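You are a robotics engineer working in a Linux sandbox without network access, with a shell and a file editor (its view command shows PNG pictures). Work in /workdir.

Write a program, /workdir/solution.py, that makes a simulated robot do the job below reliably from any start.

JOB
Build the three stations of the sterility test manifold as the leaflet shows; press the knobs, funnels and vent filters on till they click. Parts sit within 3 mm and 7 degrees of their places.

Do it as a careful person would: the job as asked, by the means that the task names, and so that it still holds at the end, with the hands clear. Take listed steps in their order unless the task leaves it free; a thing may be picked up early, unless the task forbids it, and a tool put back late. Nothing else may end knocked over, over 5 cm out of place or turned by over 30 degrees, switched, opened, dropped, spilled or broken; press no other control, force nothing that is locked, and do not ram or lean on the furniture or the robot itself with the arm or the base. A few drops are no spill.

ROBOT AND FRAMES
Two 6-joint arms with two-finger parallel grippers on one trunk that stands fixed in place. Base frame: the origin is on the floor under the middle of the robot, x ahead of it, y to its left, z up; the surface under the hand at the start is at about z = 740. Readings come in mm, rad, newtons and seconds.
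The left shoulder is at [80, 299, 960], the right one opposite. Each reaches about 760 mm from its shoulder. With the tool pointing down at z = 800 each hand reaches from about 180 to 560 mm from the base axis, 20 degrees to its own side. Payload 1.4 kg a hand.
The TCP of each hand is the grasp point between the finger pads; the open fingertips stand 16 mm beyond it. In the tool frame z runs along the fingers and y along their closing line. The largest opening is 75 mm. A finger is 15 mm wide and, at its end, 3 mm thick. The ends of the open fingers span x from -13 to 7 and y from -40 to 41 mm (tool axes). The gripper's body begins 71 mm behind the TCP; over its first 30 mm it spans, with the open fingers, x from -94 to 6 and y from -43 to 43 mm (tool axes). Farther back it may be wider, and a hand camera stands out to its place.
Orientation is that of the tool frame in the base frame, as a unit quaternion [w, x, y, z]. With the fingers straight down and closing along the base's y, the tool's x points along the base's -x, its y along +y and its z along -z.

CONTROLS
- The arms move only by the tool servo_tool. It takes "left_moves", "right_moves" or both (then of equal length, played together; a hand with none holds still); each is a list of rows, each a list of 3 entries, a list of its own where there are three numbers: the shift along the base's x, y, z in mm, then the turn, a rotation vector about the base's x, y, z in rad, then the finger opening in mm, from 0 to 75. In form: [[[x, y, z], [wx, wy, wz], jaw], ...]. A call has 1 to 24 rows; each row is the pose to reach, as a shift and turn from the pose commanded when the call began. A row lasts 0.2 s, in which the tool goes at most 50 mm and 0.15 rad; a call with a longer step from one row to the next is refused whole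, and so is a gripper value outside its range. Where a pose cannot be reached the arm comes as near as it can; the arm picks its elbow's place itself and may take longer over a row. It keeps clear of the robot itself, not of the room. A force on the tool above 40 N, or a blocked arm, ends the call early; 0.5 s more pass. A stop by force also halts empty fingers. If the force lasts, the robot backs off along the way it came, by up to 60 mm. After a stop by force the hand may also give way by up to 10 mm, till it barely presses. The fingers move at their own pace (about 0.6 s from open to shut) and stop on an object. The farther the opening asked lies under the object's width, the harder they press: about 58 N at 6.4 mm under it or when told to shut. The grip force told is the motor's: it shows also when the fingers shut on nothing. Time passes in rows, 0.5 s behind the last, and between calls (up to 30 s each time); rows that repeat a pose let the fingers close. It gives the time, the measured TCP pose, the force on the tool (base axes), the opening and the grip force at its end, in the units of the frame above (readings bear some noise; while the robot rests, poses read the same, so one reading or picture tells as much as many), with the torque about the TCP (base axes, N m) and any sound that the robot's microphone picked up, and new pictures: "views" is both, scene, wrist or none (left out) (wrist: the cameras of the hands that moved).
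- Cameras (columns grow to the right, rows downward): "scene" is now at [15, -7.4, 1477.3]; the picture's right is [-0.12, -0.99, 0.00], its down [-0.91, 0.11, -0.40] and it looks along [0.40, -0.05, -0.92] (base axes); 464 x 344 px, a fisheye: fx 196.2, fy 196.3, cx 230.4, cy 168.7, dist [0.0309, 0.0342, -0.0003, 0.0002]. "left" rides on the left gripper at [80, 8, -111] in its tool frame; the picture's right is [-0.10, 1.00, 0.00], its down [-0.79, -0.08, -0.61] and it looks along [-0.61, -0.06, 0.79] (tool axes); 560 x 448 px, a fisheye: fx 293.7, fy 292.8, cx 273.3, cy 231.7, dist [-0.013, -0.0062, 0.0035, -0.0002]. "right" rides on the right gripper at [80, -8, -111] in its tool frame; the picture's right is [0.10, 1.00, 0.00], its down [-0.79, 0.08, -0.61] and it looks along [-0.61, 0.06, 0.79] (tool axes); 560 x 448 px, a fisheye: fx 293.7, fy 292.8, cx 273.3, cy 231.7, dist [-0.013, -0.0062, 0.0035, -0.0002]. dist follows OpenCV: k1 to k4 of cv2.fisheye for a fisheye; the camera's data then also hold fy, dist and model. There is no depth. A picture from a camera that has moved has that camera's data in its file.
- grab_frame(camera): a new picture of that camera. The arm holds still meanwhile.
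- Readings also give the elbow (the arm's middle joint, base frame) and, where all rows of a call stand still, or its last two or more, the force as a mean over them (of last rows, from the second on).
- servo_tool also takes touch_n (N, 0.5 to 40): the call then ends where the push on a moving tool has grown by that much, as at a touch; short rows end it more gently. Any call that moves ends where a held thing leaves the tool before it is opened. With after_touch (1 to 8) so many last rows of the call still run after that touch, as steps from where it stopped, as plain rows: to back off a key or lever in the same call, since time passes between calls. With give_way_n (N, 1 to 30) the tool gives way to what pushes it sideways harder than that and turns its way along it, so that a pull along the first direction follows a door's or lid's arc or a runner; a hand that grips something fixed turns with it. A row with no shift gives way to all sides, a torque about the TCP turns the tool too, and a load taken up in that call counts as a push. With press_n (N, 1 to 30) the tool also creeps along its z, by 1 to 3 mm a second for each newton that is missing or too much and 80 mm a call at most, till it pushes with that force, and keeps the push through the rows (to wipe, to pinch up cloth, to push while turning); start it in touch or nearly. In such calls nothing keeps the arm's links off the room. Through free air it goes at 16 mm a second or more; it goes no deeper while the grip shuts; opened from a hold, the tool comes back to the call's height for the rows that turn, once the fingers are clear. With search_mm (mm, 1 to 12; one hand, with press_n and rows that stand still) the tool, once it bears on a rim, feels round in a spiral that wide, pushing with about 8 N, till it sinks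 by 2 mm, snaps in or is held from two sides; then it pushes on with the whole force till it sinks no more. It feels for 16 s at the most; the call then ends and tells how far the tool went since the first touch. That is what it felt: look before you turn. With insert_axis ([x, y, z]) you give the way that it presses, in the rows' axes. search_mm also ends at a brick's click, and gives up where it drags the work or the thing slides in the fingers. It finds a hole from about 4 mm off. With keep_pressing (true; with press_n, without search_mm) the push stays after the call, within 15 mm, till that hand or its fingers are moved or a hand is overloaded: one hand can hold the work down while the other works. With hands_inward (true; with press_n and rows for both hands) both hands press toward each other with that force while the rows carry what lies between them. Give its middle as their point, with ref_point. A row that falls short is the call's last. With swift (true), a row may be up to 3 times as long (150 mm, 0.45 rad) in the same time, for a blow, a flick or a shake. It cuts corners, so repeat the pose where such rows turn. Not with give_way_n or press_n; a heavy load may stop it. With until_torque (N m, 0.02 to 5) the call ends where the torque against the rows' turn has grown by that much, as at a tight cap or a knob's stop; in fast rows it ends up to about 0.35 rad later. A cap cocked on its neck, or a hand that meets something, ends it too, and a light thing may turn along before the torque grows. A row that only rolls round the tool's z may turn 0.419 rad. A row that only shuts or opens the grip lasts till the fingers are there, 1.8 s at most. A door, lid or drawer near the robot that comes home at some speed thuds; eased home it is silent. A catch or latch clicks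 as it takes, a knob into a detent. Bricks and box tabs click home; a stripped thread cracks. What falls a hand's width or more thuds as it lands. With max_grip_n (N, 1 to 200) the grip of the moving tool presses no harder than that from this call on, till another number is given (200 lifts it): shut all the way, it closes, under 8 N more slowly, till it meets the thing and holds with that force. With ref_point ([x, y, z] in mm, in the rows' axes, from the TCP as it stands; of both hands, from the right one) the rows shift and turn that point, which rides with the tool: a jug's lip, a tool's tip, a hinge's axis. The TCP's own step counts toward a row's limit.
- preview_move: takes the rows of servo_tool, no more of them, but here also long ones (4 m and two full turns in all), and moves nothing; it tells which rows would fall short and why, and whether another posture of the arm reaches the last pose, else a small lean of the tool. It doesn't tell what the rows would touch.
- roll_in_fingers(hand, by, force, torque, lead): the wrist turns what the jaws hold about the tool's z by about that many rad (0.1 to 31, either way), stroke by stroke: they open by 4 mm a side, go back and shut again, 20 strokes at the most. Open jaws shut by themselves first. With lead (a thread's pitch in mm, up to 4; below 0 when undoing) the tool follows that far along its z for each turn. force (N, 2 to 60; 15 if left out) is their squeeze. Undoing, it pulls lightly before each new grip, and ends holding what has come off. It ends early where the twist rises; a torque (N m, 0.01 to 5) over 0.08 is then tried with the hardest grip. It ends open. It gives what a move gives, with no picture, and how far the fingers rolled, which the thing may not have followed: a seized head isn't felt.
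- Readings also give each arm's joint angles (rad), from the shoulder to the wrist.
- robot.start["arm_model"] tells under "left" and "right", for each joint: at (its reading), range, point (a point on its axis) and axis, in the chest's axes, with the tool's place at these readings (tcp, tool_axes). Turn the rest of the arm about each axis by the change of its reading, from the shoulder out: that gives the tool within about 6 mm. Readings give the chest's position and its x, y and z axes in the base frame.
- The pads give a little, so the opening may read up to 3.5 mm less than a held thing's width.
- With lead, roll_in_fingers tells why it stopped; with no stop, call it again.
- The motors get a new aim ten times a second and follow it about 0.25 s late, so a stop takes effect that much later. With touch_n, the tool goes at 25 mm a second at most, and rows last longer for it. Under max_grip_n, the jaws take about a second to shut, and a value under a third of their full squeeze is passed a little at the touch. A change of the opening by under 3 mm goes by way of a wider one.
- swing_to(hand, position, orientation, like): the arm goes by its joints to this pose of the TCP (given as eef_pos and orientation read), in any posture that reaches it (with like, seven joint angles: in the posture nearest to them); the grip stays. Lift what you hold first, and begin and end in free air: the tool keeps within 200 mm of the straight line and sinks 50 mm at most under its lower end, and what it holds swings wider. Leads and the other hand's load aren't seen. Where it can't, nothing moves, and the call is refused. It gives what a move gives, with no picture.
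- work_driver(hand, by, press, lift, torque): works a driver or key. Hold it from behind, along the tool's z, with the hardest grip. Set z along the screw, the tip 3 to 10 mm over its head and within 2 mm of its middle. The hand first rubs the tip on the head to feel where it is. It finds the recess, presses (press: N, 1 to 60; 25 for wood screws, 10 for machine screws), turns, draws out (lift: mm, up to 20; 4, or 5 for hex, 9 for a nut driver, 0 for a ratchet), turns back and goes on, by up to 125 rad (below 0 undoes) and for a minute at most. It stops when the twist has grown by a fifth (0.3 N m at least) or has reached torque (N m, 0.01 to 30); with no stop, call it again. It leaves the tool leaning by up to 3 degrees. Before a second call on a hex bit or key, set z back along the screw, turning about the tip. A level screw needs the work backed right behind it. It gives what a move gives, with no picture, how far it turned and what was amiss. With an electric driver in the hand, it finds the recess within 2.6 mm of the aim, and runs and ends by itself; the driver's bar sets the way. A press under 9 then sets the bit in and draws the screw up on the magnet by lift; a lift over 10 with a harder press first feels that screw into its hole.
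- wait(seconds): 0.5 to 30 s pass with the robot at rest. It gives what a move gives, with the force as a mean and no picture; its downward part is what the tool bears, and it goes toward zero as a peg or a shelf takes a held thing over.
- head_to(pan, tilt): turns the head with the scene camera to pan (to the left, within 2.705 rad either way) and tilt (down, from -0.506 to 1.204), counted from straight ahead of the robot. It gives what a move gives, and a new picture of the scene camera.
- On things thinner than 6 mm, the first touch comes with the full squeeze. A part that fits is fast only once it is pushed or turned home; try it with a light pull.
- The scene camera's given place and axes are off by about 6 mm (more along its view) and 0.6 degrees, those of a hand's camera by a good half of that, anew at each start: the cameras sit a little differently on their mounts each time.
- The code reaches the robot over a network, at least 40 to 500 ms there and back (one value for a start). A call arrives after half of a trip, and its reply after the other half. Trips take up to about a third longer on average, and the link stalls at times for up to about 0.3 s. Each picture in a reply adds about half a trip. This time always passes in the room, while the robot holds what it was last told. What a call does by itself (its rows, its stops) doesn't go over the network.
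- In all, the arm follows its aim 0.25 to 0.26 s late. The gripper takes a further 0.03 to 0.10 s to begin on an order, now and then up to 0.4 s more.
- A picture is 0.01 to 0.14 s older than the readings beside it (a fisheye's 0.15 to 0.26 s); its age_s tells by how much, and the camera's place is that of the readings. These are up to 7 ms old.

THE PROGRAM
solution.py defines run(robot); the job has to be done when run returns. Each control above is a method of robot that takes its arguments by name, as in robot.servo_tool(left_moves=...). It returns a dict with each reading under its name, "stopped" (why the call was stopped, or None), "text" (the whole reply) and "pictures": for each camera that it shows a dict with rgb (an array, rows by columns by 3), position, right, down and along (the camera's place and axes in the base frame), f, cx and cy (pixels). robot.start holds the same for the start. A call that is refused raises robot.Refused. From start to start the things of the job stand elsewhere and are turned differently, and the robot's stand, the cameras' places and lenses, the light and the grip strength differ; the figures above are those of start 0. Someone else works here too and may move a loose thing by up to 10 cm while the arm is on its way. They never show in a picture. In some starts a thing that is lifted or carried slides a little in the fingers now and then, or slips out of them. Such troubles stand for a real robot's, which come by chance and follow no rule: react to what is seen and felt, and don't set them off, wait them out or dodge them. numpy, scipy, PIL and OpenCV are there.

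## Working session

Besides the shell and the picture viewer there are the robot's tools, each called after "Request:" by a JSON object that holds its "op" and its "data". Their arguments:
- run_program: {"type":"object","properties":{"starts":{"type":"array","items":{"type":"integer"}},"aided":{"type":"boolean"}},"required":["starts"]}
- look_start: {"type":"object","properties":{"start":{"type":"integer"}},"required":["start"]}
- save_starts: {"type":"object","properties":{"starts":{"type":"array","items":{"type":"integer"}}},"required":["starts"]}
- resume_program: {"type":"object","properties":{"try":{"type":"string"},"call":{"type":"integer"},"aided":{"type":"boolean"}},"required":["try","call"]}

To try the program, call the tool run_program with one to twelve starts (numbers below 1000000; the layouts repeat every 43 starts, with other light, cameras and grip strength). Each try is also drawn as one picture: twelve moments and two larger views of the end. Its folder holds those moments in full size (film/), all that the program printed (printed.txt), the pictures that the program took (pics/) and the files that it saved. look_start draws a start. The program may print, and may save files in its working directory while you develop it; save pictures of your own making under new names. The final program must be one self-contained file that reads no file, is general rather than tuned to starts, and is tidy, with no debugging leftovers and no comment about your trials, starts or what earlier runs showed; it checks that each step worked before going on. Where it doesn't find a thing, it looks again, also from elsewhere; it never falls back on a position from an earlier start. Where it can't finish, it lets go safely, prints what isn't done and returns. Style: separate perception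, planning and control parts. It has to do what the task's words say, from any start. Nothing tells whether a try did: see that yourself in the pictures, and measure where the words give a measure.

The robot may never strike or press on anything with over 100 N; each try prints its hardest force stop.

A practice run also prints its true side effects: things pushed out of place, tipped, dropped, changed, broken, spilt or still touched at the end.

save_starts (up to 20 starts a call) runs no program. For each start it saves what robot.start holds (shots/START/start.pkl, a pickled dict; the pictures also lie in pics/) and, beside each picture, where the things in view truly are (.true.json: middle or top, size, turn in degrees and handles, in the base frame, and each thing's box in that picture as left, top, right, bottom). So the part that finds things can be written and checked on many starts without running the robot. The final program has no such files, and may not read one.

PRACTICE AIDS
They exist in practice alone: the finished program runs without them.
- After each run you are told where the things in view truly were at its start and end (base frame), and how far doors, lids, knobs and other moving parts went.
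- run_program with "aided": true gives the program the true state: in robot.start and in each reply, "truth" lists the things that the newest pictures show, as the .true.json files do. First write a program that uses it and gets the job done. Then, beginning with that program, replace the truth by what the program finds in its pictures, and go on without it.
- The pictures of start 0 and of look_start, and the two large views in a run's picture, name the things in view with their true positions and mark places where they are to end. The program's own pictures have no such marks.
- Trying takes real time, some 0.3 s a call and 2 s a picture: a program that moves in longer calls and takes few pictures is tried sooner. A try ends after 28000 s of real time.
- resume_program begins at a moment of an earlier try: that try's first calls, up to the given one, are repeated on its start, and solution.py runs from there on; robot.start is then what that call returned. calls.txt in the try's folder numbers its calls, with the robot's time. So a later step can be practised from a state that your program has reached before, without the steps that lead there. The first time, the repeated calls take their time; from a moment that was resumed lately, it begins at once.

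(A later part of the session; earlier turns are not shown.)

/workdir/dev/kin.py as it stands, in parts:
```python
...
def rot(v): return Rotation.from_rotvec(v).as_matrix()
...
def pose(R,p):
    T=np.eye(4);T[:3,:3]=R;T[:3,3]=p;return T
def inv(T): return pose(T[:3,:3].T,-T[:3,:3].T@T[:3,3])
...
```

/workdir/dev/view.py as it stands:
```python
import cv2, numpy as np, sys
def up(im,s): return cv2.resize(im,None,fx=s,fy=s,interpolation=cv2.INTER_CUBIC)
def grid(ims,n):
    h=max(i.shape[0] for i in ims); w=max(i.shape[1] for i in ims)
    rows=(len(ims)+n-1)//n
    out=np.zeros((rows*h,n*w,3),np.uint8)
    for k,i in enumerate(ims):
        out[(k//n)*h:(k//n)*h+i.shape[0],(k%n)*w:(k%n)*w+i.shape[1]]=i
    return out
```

```bash
cd /workdir/dev; head -28 ../runs/005_start0/printed.txt; python3 -c "
from view import *
import pickle
L=pickle.load(open('../runs/005_start0/log.pkl','rb'))
base=set(L[1][1])
for k,d in L[1:]:
    if k=='move':
        for x in set(d)-base: print(d['t'],x,d[x],d['right_joint angles'])
S=[list(d['pictures'].values())[0]['rgb'][::-1,::-1,::-1] for k,d in L if k=='snap']
print(len(S))
S=[cv2.putText(s.copy(),str(i),(5,20),0,.7,(0,255,255),2) for i,s in enumerate(S)]
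cv2.imwrite('../v/a.png',grid(S[:16],4))
cv2.imwrite('../v/b.png',grid(S[16:],4))
"
```

```text
left t 1.8 cmd [ 450.  250. 1000.] err [-0.2  0.4  1.5] [-0.   0.5  0. ] F [-0.2, 0.9, -0.1] w 75.0 None
UNREACH left -5 55 [700, 170, 1020] 1.0
UNREACH left -8 55 [680, 70, 1020] 0.9
left t 3.8 cmd [660. 150. 950.] err [-0.8  1.1  2.1] [-0.3  0.2  0.2] F [1.7, -0.9, 1.1] w 75.0 None
left t 5.5 cmd [660.  60. 950.] err [ 0.9  0.5 -3.1] [ 0.1  0.4 -0.2] F [-9.1, 4.9, -3.0] w 75.0 None
left t 7.8 cmd [500.  30. 940.] err [ 0.3  0.3 -0.4] [-0.2 -0.1  0.3] F [-8.7, 5.1, -3.4] w 75.0 None
left t 9.2 cmd [500.   0. 880.] err [-1.3 -0.3 -4.7] [ 0.4  0.9 -0. ] F [3.5, -3.2, -0.3] w 75.0 None
left t 10.7 cmd [470.  10. 840.] err [-1.5 -0.7 -3.3] [ 0.5  0.6 -0.3] F [3.1, -2.6, -1.0] w 75.0 None
left t 12.7 cmd [470.  10. 860.] err [0.6 0.  2.2] [-0.4 -0.1 -0.3] F [-2.1, 0.9, -0.2] w 75.0 None
left t 16.0 cmd [470.  10. 860.] err [ 0.3 -0.8  1.9] [-0.1 -0.4 -0.1] F [1.3, -1.7, -0.1] w 75.0 None
left t 18.0 cmd [430.  40. 880.] err [-1.3  1.1 -2.9] [0.3 0.3 0.2] F [-5.1, 5.6, -1.6] w 75.0 None
left t 22.6 cmd [450.  40. 860.] err [ 0.3 -0.8  2.8] [-0.4 -0.3 -0.3] F [0.0, -0.7, 0.4] w 75.0 None
left t 25.5 cmd [470.  10. 860.] err [-0.8 -0.2 -2.6] [ 0.5  0.3 -0.1] F [0.2, -2.2, -1.8] w 75.0 None
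left t 27.9 cmd [420.  50. 860.] err [-1.   0.   1.4] [-0.1 -0.2 -0.1] F [-10.7, 5.6, -0.1] w 75.0 None
left t 30.0 cmd [330. 130. 860.] err [ 1.6 -1.5  0.2] [0.1 0.3 0. ] F [2.0, -2.4, -0.6] w 75.0 None
left t 31.3 cmd [325. 126. 800.] err [ 1.9 -0.8  1.5] [-0.1 -0.  -0.1] F [3.9, -1.0, -0.1] w 75.0 None
left t 32.7 cmd [325. 126. 860.] err [ 0.   1.8 -1.7] [0.2 0.5 0. ] F [-0.2, 0.9, -1.1] w 75.0 None
left t 34.3 cmd [289. 250. 860.] err [-0.9  0.5 -0.2] [ 0.4 -0.2  0. ] F [3.0, -2.2, 0.3] w 75.0 None
UNREACH left -10 48 [250, 257, 810] 0.75
left t 35.6 cmd [289. 250. 860.] err [-0.9  0.5 -0.3] [ 0.4 -0.2  0. ] F [0.3, -0.9, -0.3] w 75.0 None
left t 37.7 cmd [355. 337. 860.] err [-0.5 -1.1 -0.8] [-0.1 -0.3 -0.8] F [-1.3, 0.1, -0.9] w 75.0 None
left t 39.3 cmd [340. 328. 800.] err [2.6 0.3 1.3] [-0.3 -0.4 -0.1] F [-1.0, 1.9, 2.1] w 75.0 None
left t 42.0 cmd [380. 280. 900.] err [-0.2  0.8  1.1] [ 0.2 -0.2  0.5] F [-1.9, 0.6, -1.2] w 75.0 None
left t 43.9 cmd [380. 150. 900.] err [0.3 2.4 0.9] [-0.2 -0.2  0.2] F [-3.6, 1.1, -0.1] w 75.0 None
left t 45.7 cmd [330. 350. 950.] err [-0.1  0.  -2.9] [0.2 0.4 0.2] F [0.8, -0.4, 0.1] w 75.0 None
right t 47.8 cmd [ 450. -250. 1000.] err [-1.  -0.2 -0.4] [ 0.1 -0.   0. ] F [-3.2, -0.9, -0.1] w 75.0 None
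UNREACH right 8 55 [680, -70, 1020] 0.9
UNREACH right 5 55 [700, -170, 1020] 1.0
35.6 right_mean force [-0.02, -0.12, 0.02] [-0.332, 0.105, 0.0, 1.67, 1.368, 1.585, -0.332]
35.6 left_mean force [1.39, -1.2, -0.07] [-0.332, 0.105, 0.0, 1.67, 1.368, 1.585, -0.332]
47.8 right joints allow a turn about the tool's z of [2.094, -2.094] [0.131, 0.145, 0.0, 1.632, 0.841, 1.592, 0.038]
50.2 right joints allow a turn about the tool's z of [1.92, -2.269] [0.421, 1.014, 0.0, 0.628, 0.641, 1.782, 0.183]
52.3 right joints allow a turn about the tool's z of [1.92, -2.094] [0.618, 0.876, 0.0, 0.979, 0.843, 1.618, 0.087]
53.7 right joints allow a turn about the tool's z of [1.92, -2.269] [0.658, 0.737, 0.0, 1.431, 0.463, 1.637, 0.115]
55.8 right joints allow a turn about the tool's z of [1.396, -2.793] [0.682, 0.826, 0.0, 1.134, 0.829, 1.843, 0.637]
59.0 right joints allow a turn about the tool's z of [2.618, -1.396] [0.614, 0.813, 0.0, 1.161, 0.792, 1.328, -0.562]
61.0 right joints allow a turn about the tool's z of [3.142, -0.873] [0.67, 0.822, 0.0, 1.061, 1.176, 1.41, -1.061]
65.7 right joints allow a turn about the tool's z of [1.047, -3.142] [0.653, 0.792, 0.0, 1.18, 0.969, 1.859, 0.969]
68.5 right joints allow a turn about the tool's z of [1.92, -2.094] [0.675, 0.555, 0.0, 1.778, 0.04, 1.681, 0.11]
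71.1 right joints allow a turn about the tool's z of [1.92, -2.269] [0.635, 0.988, 0.0, 0.834, 1.312, 1.576, 0.112]
73.3 right joints allow a turn about the tool's z of [2.094, -2.269] [0.264, -0.195, 0.0, 2.447, 0.372, 1.616, 0.079]
74.8 right joints allow a turn about the tool's z of [2.094, -2.269] [0.267, -0.049, 0.0, 2.702, -0.131, 1.621, 0.079]
76.3 right joints allow a turn about the tool's z of [2.094, -2.269] [0.264, -0.197, 0.0, 2.456, 0.367, 1.616, 0.079]
78.1 right joints allow a turn about the tool's z of [2.618, -1.571] [-0.112, 0.295, 0.0, 1.965, 0.401, 1.356, -0.405]
79.8 right joints allow a turn about the tool's z of [2.618, -1.571] [-0.271, 0.077, 0.0, 2.475, -0.173, 1.112, -0.433]
82.2 right joints allow a turn about the tool's z of [2.269, -2.094] [-0.438, -0.335, 0.0, 2.602, 0.356, 1.524, -0.084]
83.5 right joints allow a turn about the tool's z of [1.571, -2.094] [-0.464, -0.168, 0.0, 2.752, 0.028, 1.517, -0.101]
84.5 right hand out of reach, approached as far as the arm can row 1 (row 1: the arm would meet the robot's body; short by 3.0 mm and 0.087 rad) [-0.464, -0.168, 0.0, 2.752, 0.028, 1.517, -0.101]
84.5 right joints allow a turn about the tool's z of [1.571, -2.094] [-0.464, -0.168, 0.0, 2.752, 0.028, 1.517, -0.101]
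86.4 right joints allow a turn about the tool's z of [2.094, -2.094] [-0.009, -0.056, 0.0, 2.131, 0.803, 1.569, -0.007]
91.5 right joints allow a turn about the tool's z of [2.967, -1.222] [0.55, 0.223, 0.0, 1.497, 0.976, 1.133, -0.737]
92.6 right_mean force [-1.88, -1.22, -1.16] [0.55, 0.223, 0.0, 1.497, 0.976, 1.133, -0.737]
92.6 left_mean force [-2.27, 1.28, 0.03] [0.55, 0.223, 0.0, 1.497, 0.976, 1.133, -0.737]
93.8 right joints allow a turn about the tool's z of [2.793, -1.396] [0.702, 0.094, 0.0, 1.541, 1.009, 1.192, -0.602]
34
```

View /workdir/v/a.png

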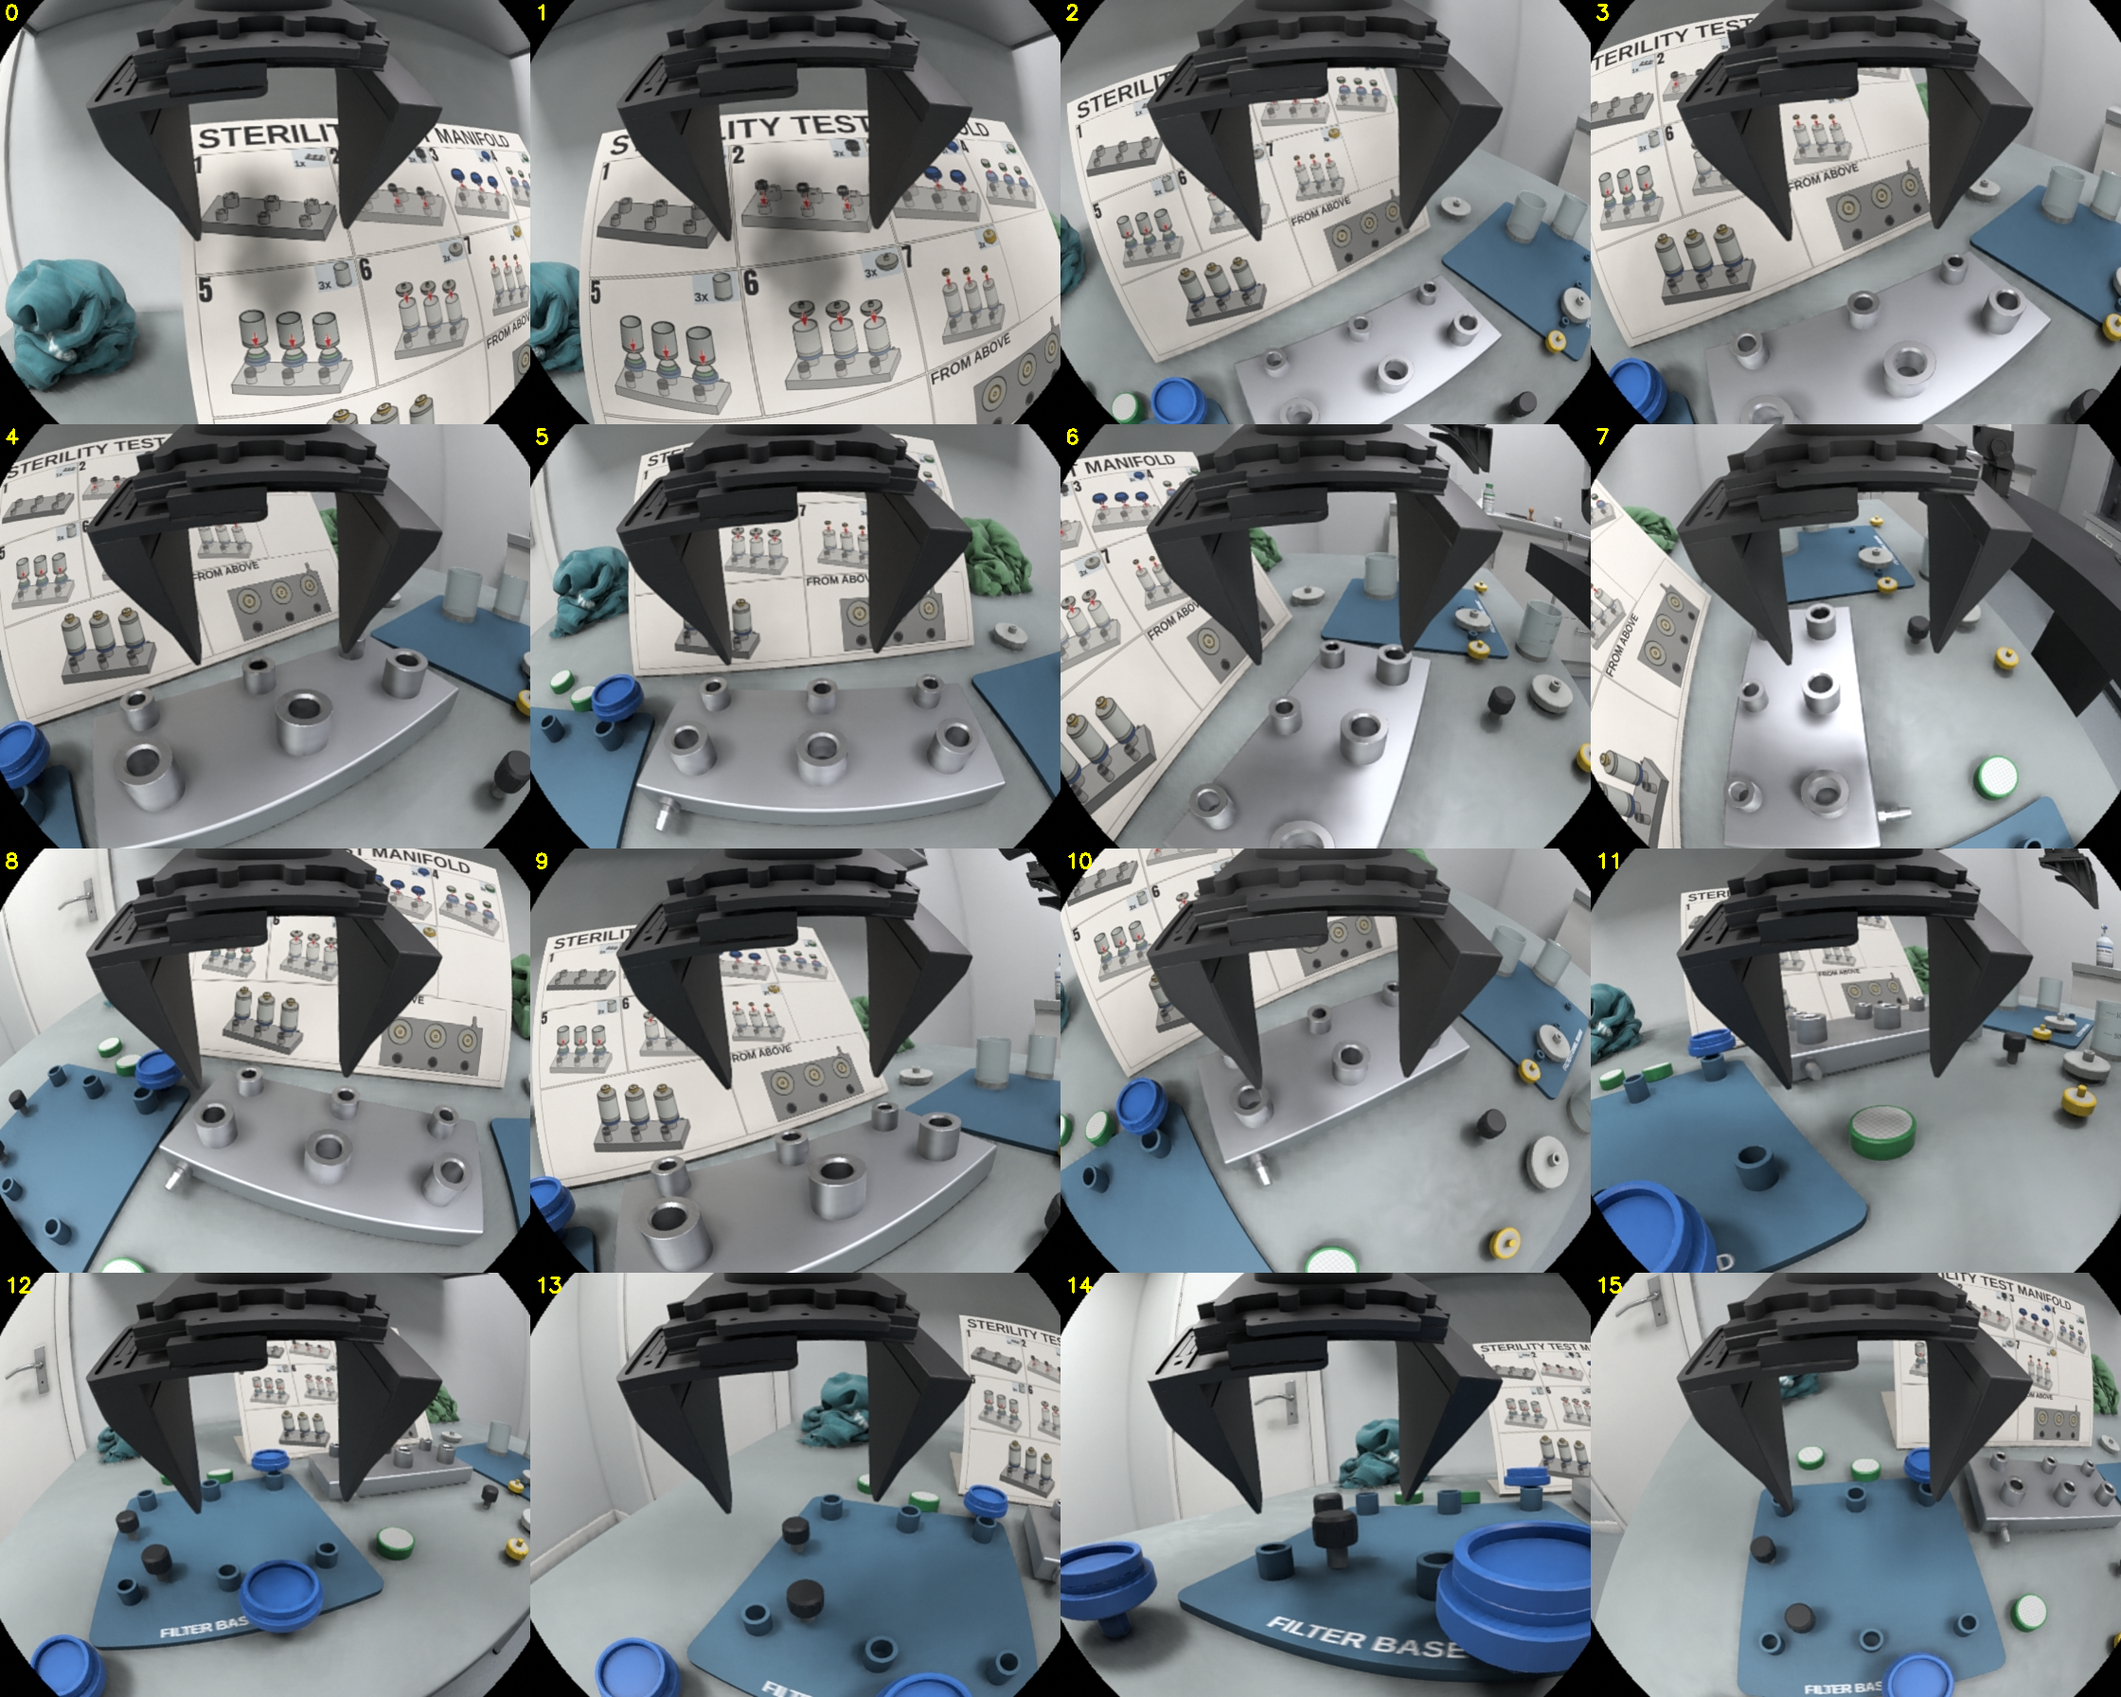

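View /workdir/v/b.png

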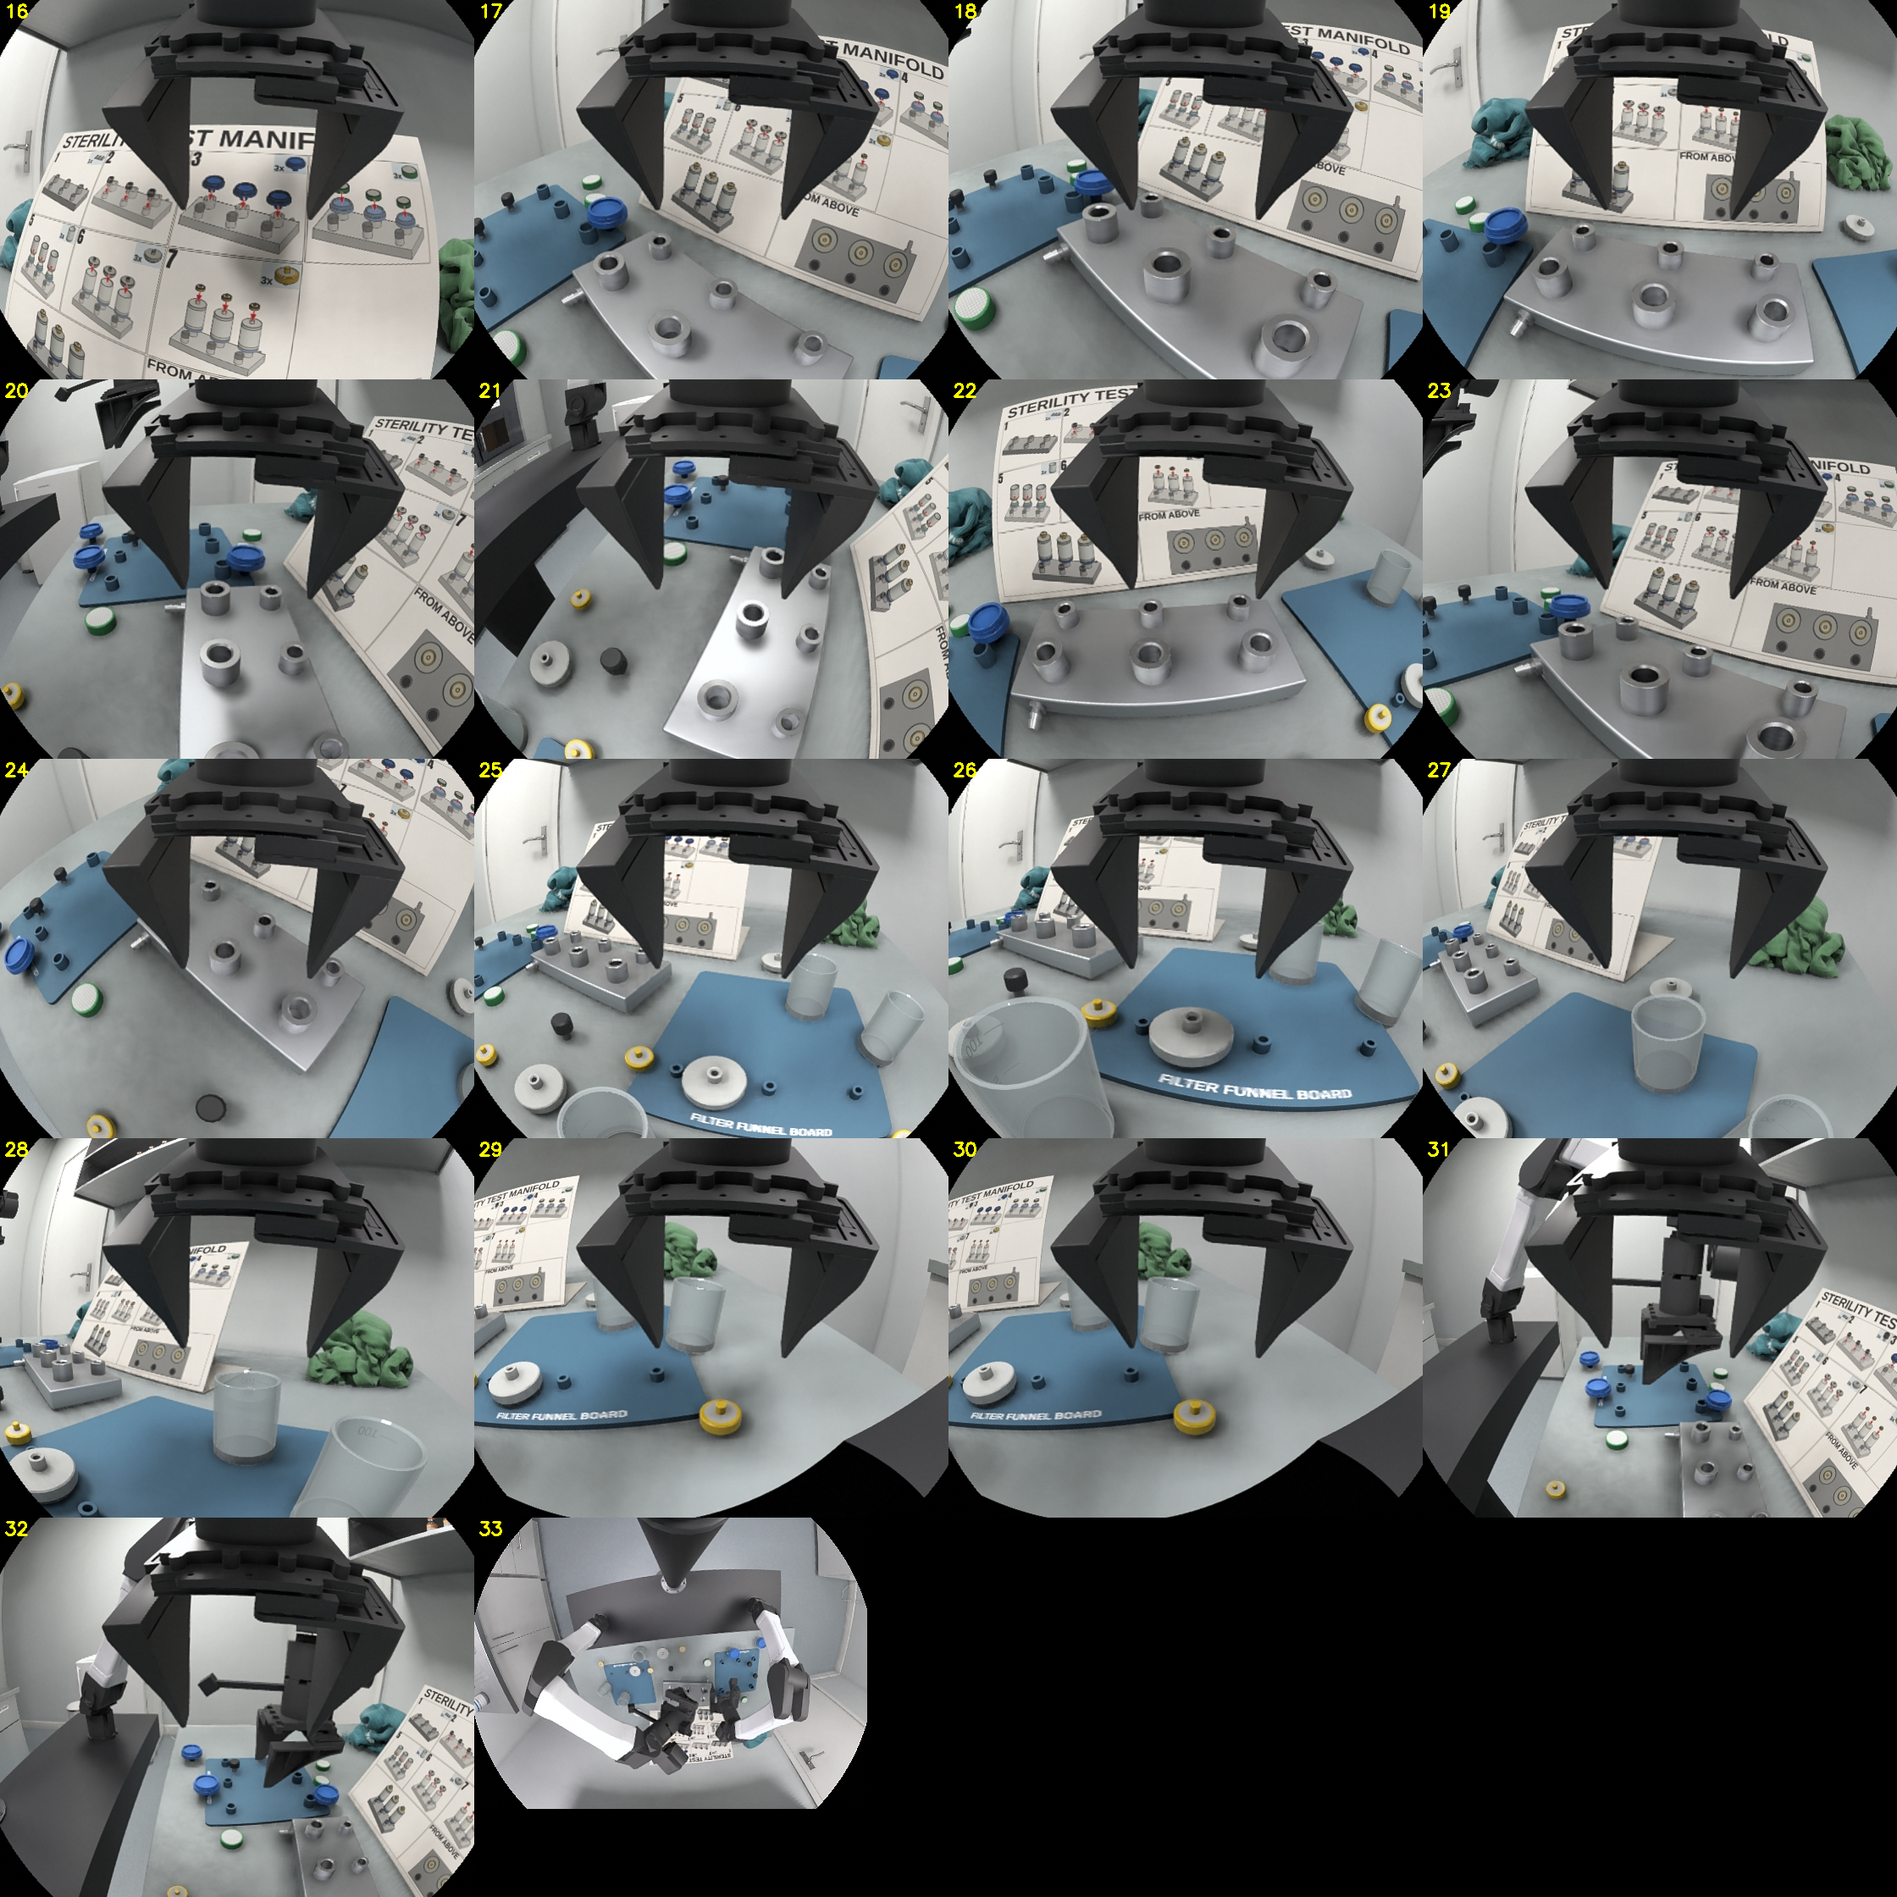

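```bash
cd /workdir/dev; python3 -c "
from view import *
import pickle
L=pickle.load(open('../runs/005_start0/log.pkl','rb'))
S=[list(d['pictures'].values())[0]['rgb'][::-1,::-1,::-1] for k,d in L if k=='snap']
def c(i,x,y,r,g=1):
    im=cv2.copyMakeBorder(S[i].copy(),r,r,r,r,0)[y:y+2*r,x:x+2*r]
    return (255*(cv2.resize(im,(400,400),interpolation=cv2.INTER_CUBIC)/255.)**g).astype(np.uint8)
cv2.imwrite('../v/a.png',grid([c(14,290,275,45,.5),c(14,50,335,60,.8),c(11,278,300,45),c(11,522,245,45),c(26,285,325,60),c(26,175,300,30),c(28,290,330,65),c(29,290,330,35),c(9,325,355,50),c(9,147,345,35),c(1,285,210,75),c(32,320,225,100,.6)],4))
"
```

```text
(no output)
```

View /workdir/v/a.png

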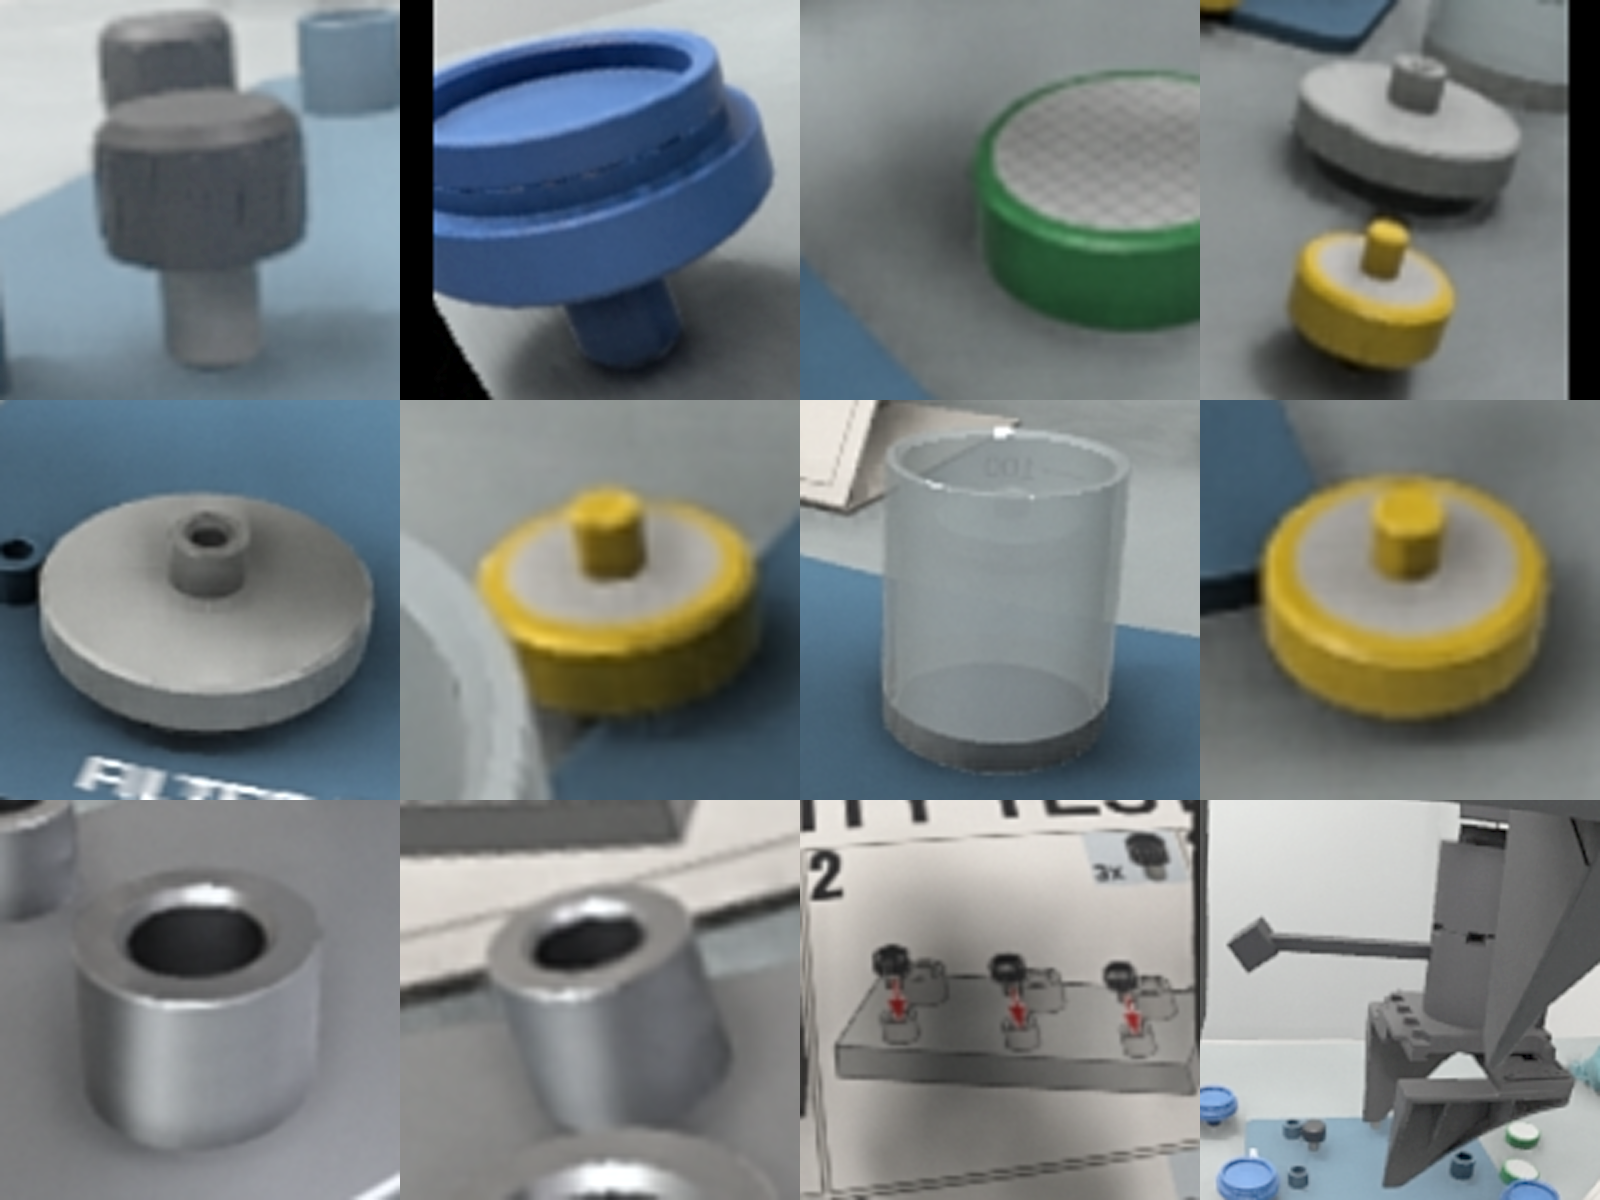

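```bash
cd /workdir/dev; cat > cam0.py <<'E'
import numpy as np, pickle, cv2
from kin import *
np.set_printoptions(precision=2,suppress=True,linewidth=200)
def cam_pose(P):
    R=np.c_[P['right'],P['down'],P['along']];u,_,v=np.linalg.svd(R);return pose(u@v,P['position'])
def project(P,X):
    r=np.hypot(X[...,0],X[...,1])+1e-9;t=np.arctan2(r,X[...,2]);k=P['dist'];t2=t*t
    d=t*(1+t2*(k[0]+t2*(k[1]+t2*(k[2]+t2*k[3]))))/r
    return np.stack([P['cx']+P['f']*d*X[...,0],P['cy']+P['fy']*d*X[...,1]],-1)
def apply(T,X): return X@T[:3,:3].T+T[:3,3]
def snaps(run):
    L=pickle.load(open(f'/workdir/runs/{run}/log.pkl','rb'))
    return [dict(d,cam=list(d['pictures'])[0],P=list(d['pictures'].values())[0]) for k,d in L if k=='snap']
E
cat > ba0.py <<'E'
from cam0 import *
from scipy.optimize import least_squares
S=snaps('005_start0')
N=None
obs={5:[(701,750),(835,759),(971,746),(726,698),(835,699),(944,695),(648,798),(1021,796)],
8:[(216,1133),(333,1166),(459,1193),(253,1092),(351,1114),(452,1135),(163,1164),(491,1252)],
4:[(145,772),(309,719),(411,673),(137,713),(262,676),N,N,(465,700)],
2:[N,(1417,377),(1490,329),(1295,365),(1382,329),(1452,291),N,(1526,340)]}
M=pose(rot([0,0,np.radians(81)]),[462,12,740])
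def res(x):
    s,yl,ys,zs,zb=x[:5];yf=43
    X=np.array([[s,yl,52],[0,yl,52],[-s,yl,52],[s,ys,zs],[0,ys,zs],[-s,ys,zs],[125,yf,zb],[-125,yf,zb]])
    out=[]
    for j,(i,o) in enumerate(obs.items()):
        C=cam_pose(S[i]['P']);d=x[5+6*j:11+6*j];C=pose(rot(d[3:])@C[:3,:3],C[:3,3]+d[:3])
        u=project(S[i]['P'],apply(inv(C)@M,X))
        for a,b in zip(u,o):
            if b: out+=list(a-(np.array([559,447])-(np.array(b)/.9625-[560*(i%4),448*(i//4)])))
    return np.array(out)
r=least_squares(res,np.r_[90,15,-45,46,30,np.zeros(24)],x_scale='jac')
print(r.x[:5],r.fun.std());print(r.x[5:].reshape(4,6)*[1,1,1,57.3,57.3,57.3])
E
python3 ba0.py
```

```text
[ 86.28  12.49 -46.35  52.48  26.73] 0.7659805275725131
[[-12.4   12.28  -9.21   0.43  -3.24  -0.39]
 [-15.58   9.75 -11.34   0.11  -3.67  -0.19]
 [ -7.07  15.97 -15.33  -1.12  -4.55  -1.46]
 [-11.01   3.1    3.54   2.01  -1.07  -0.08]]
```

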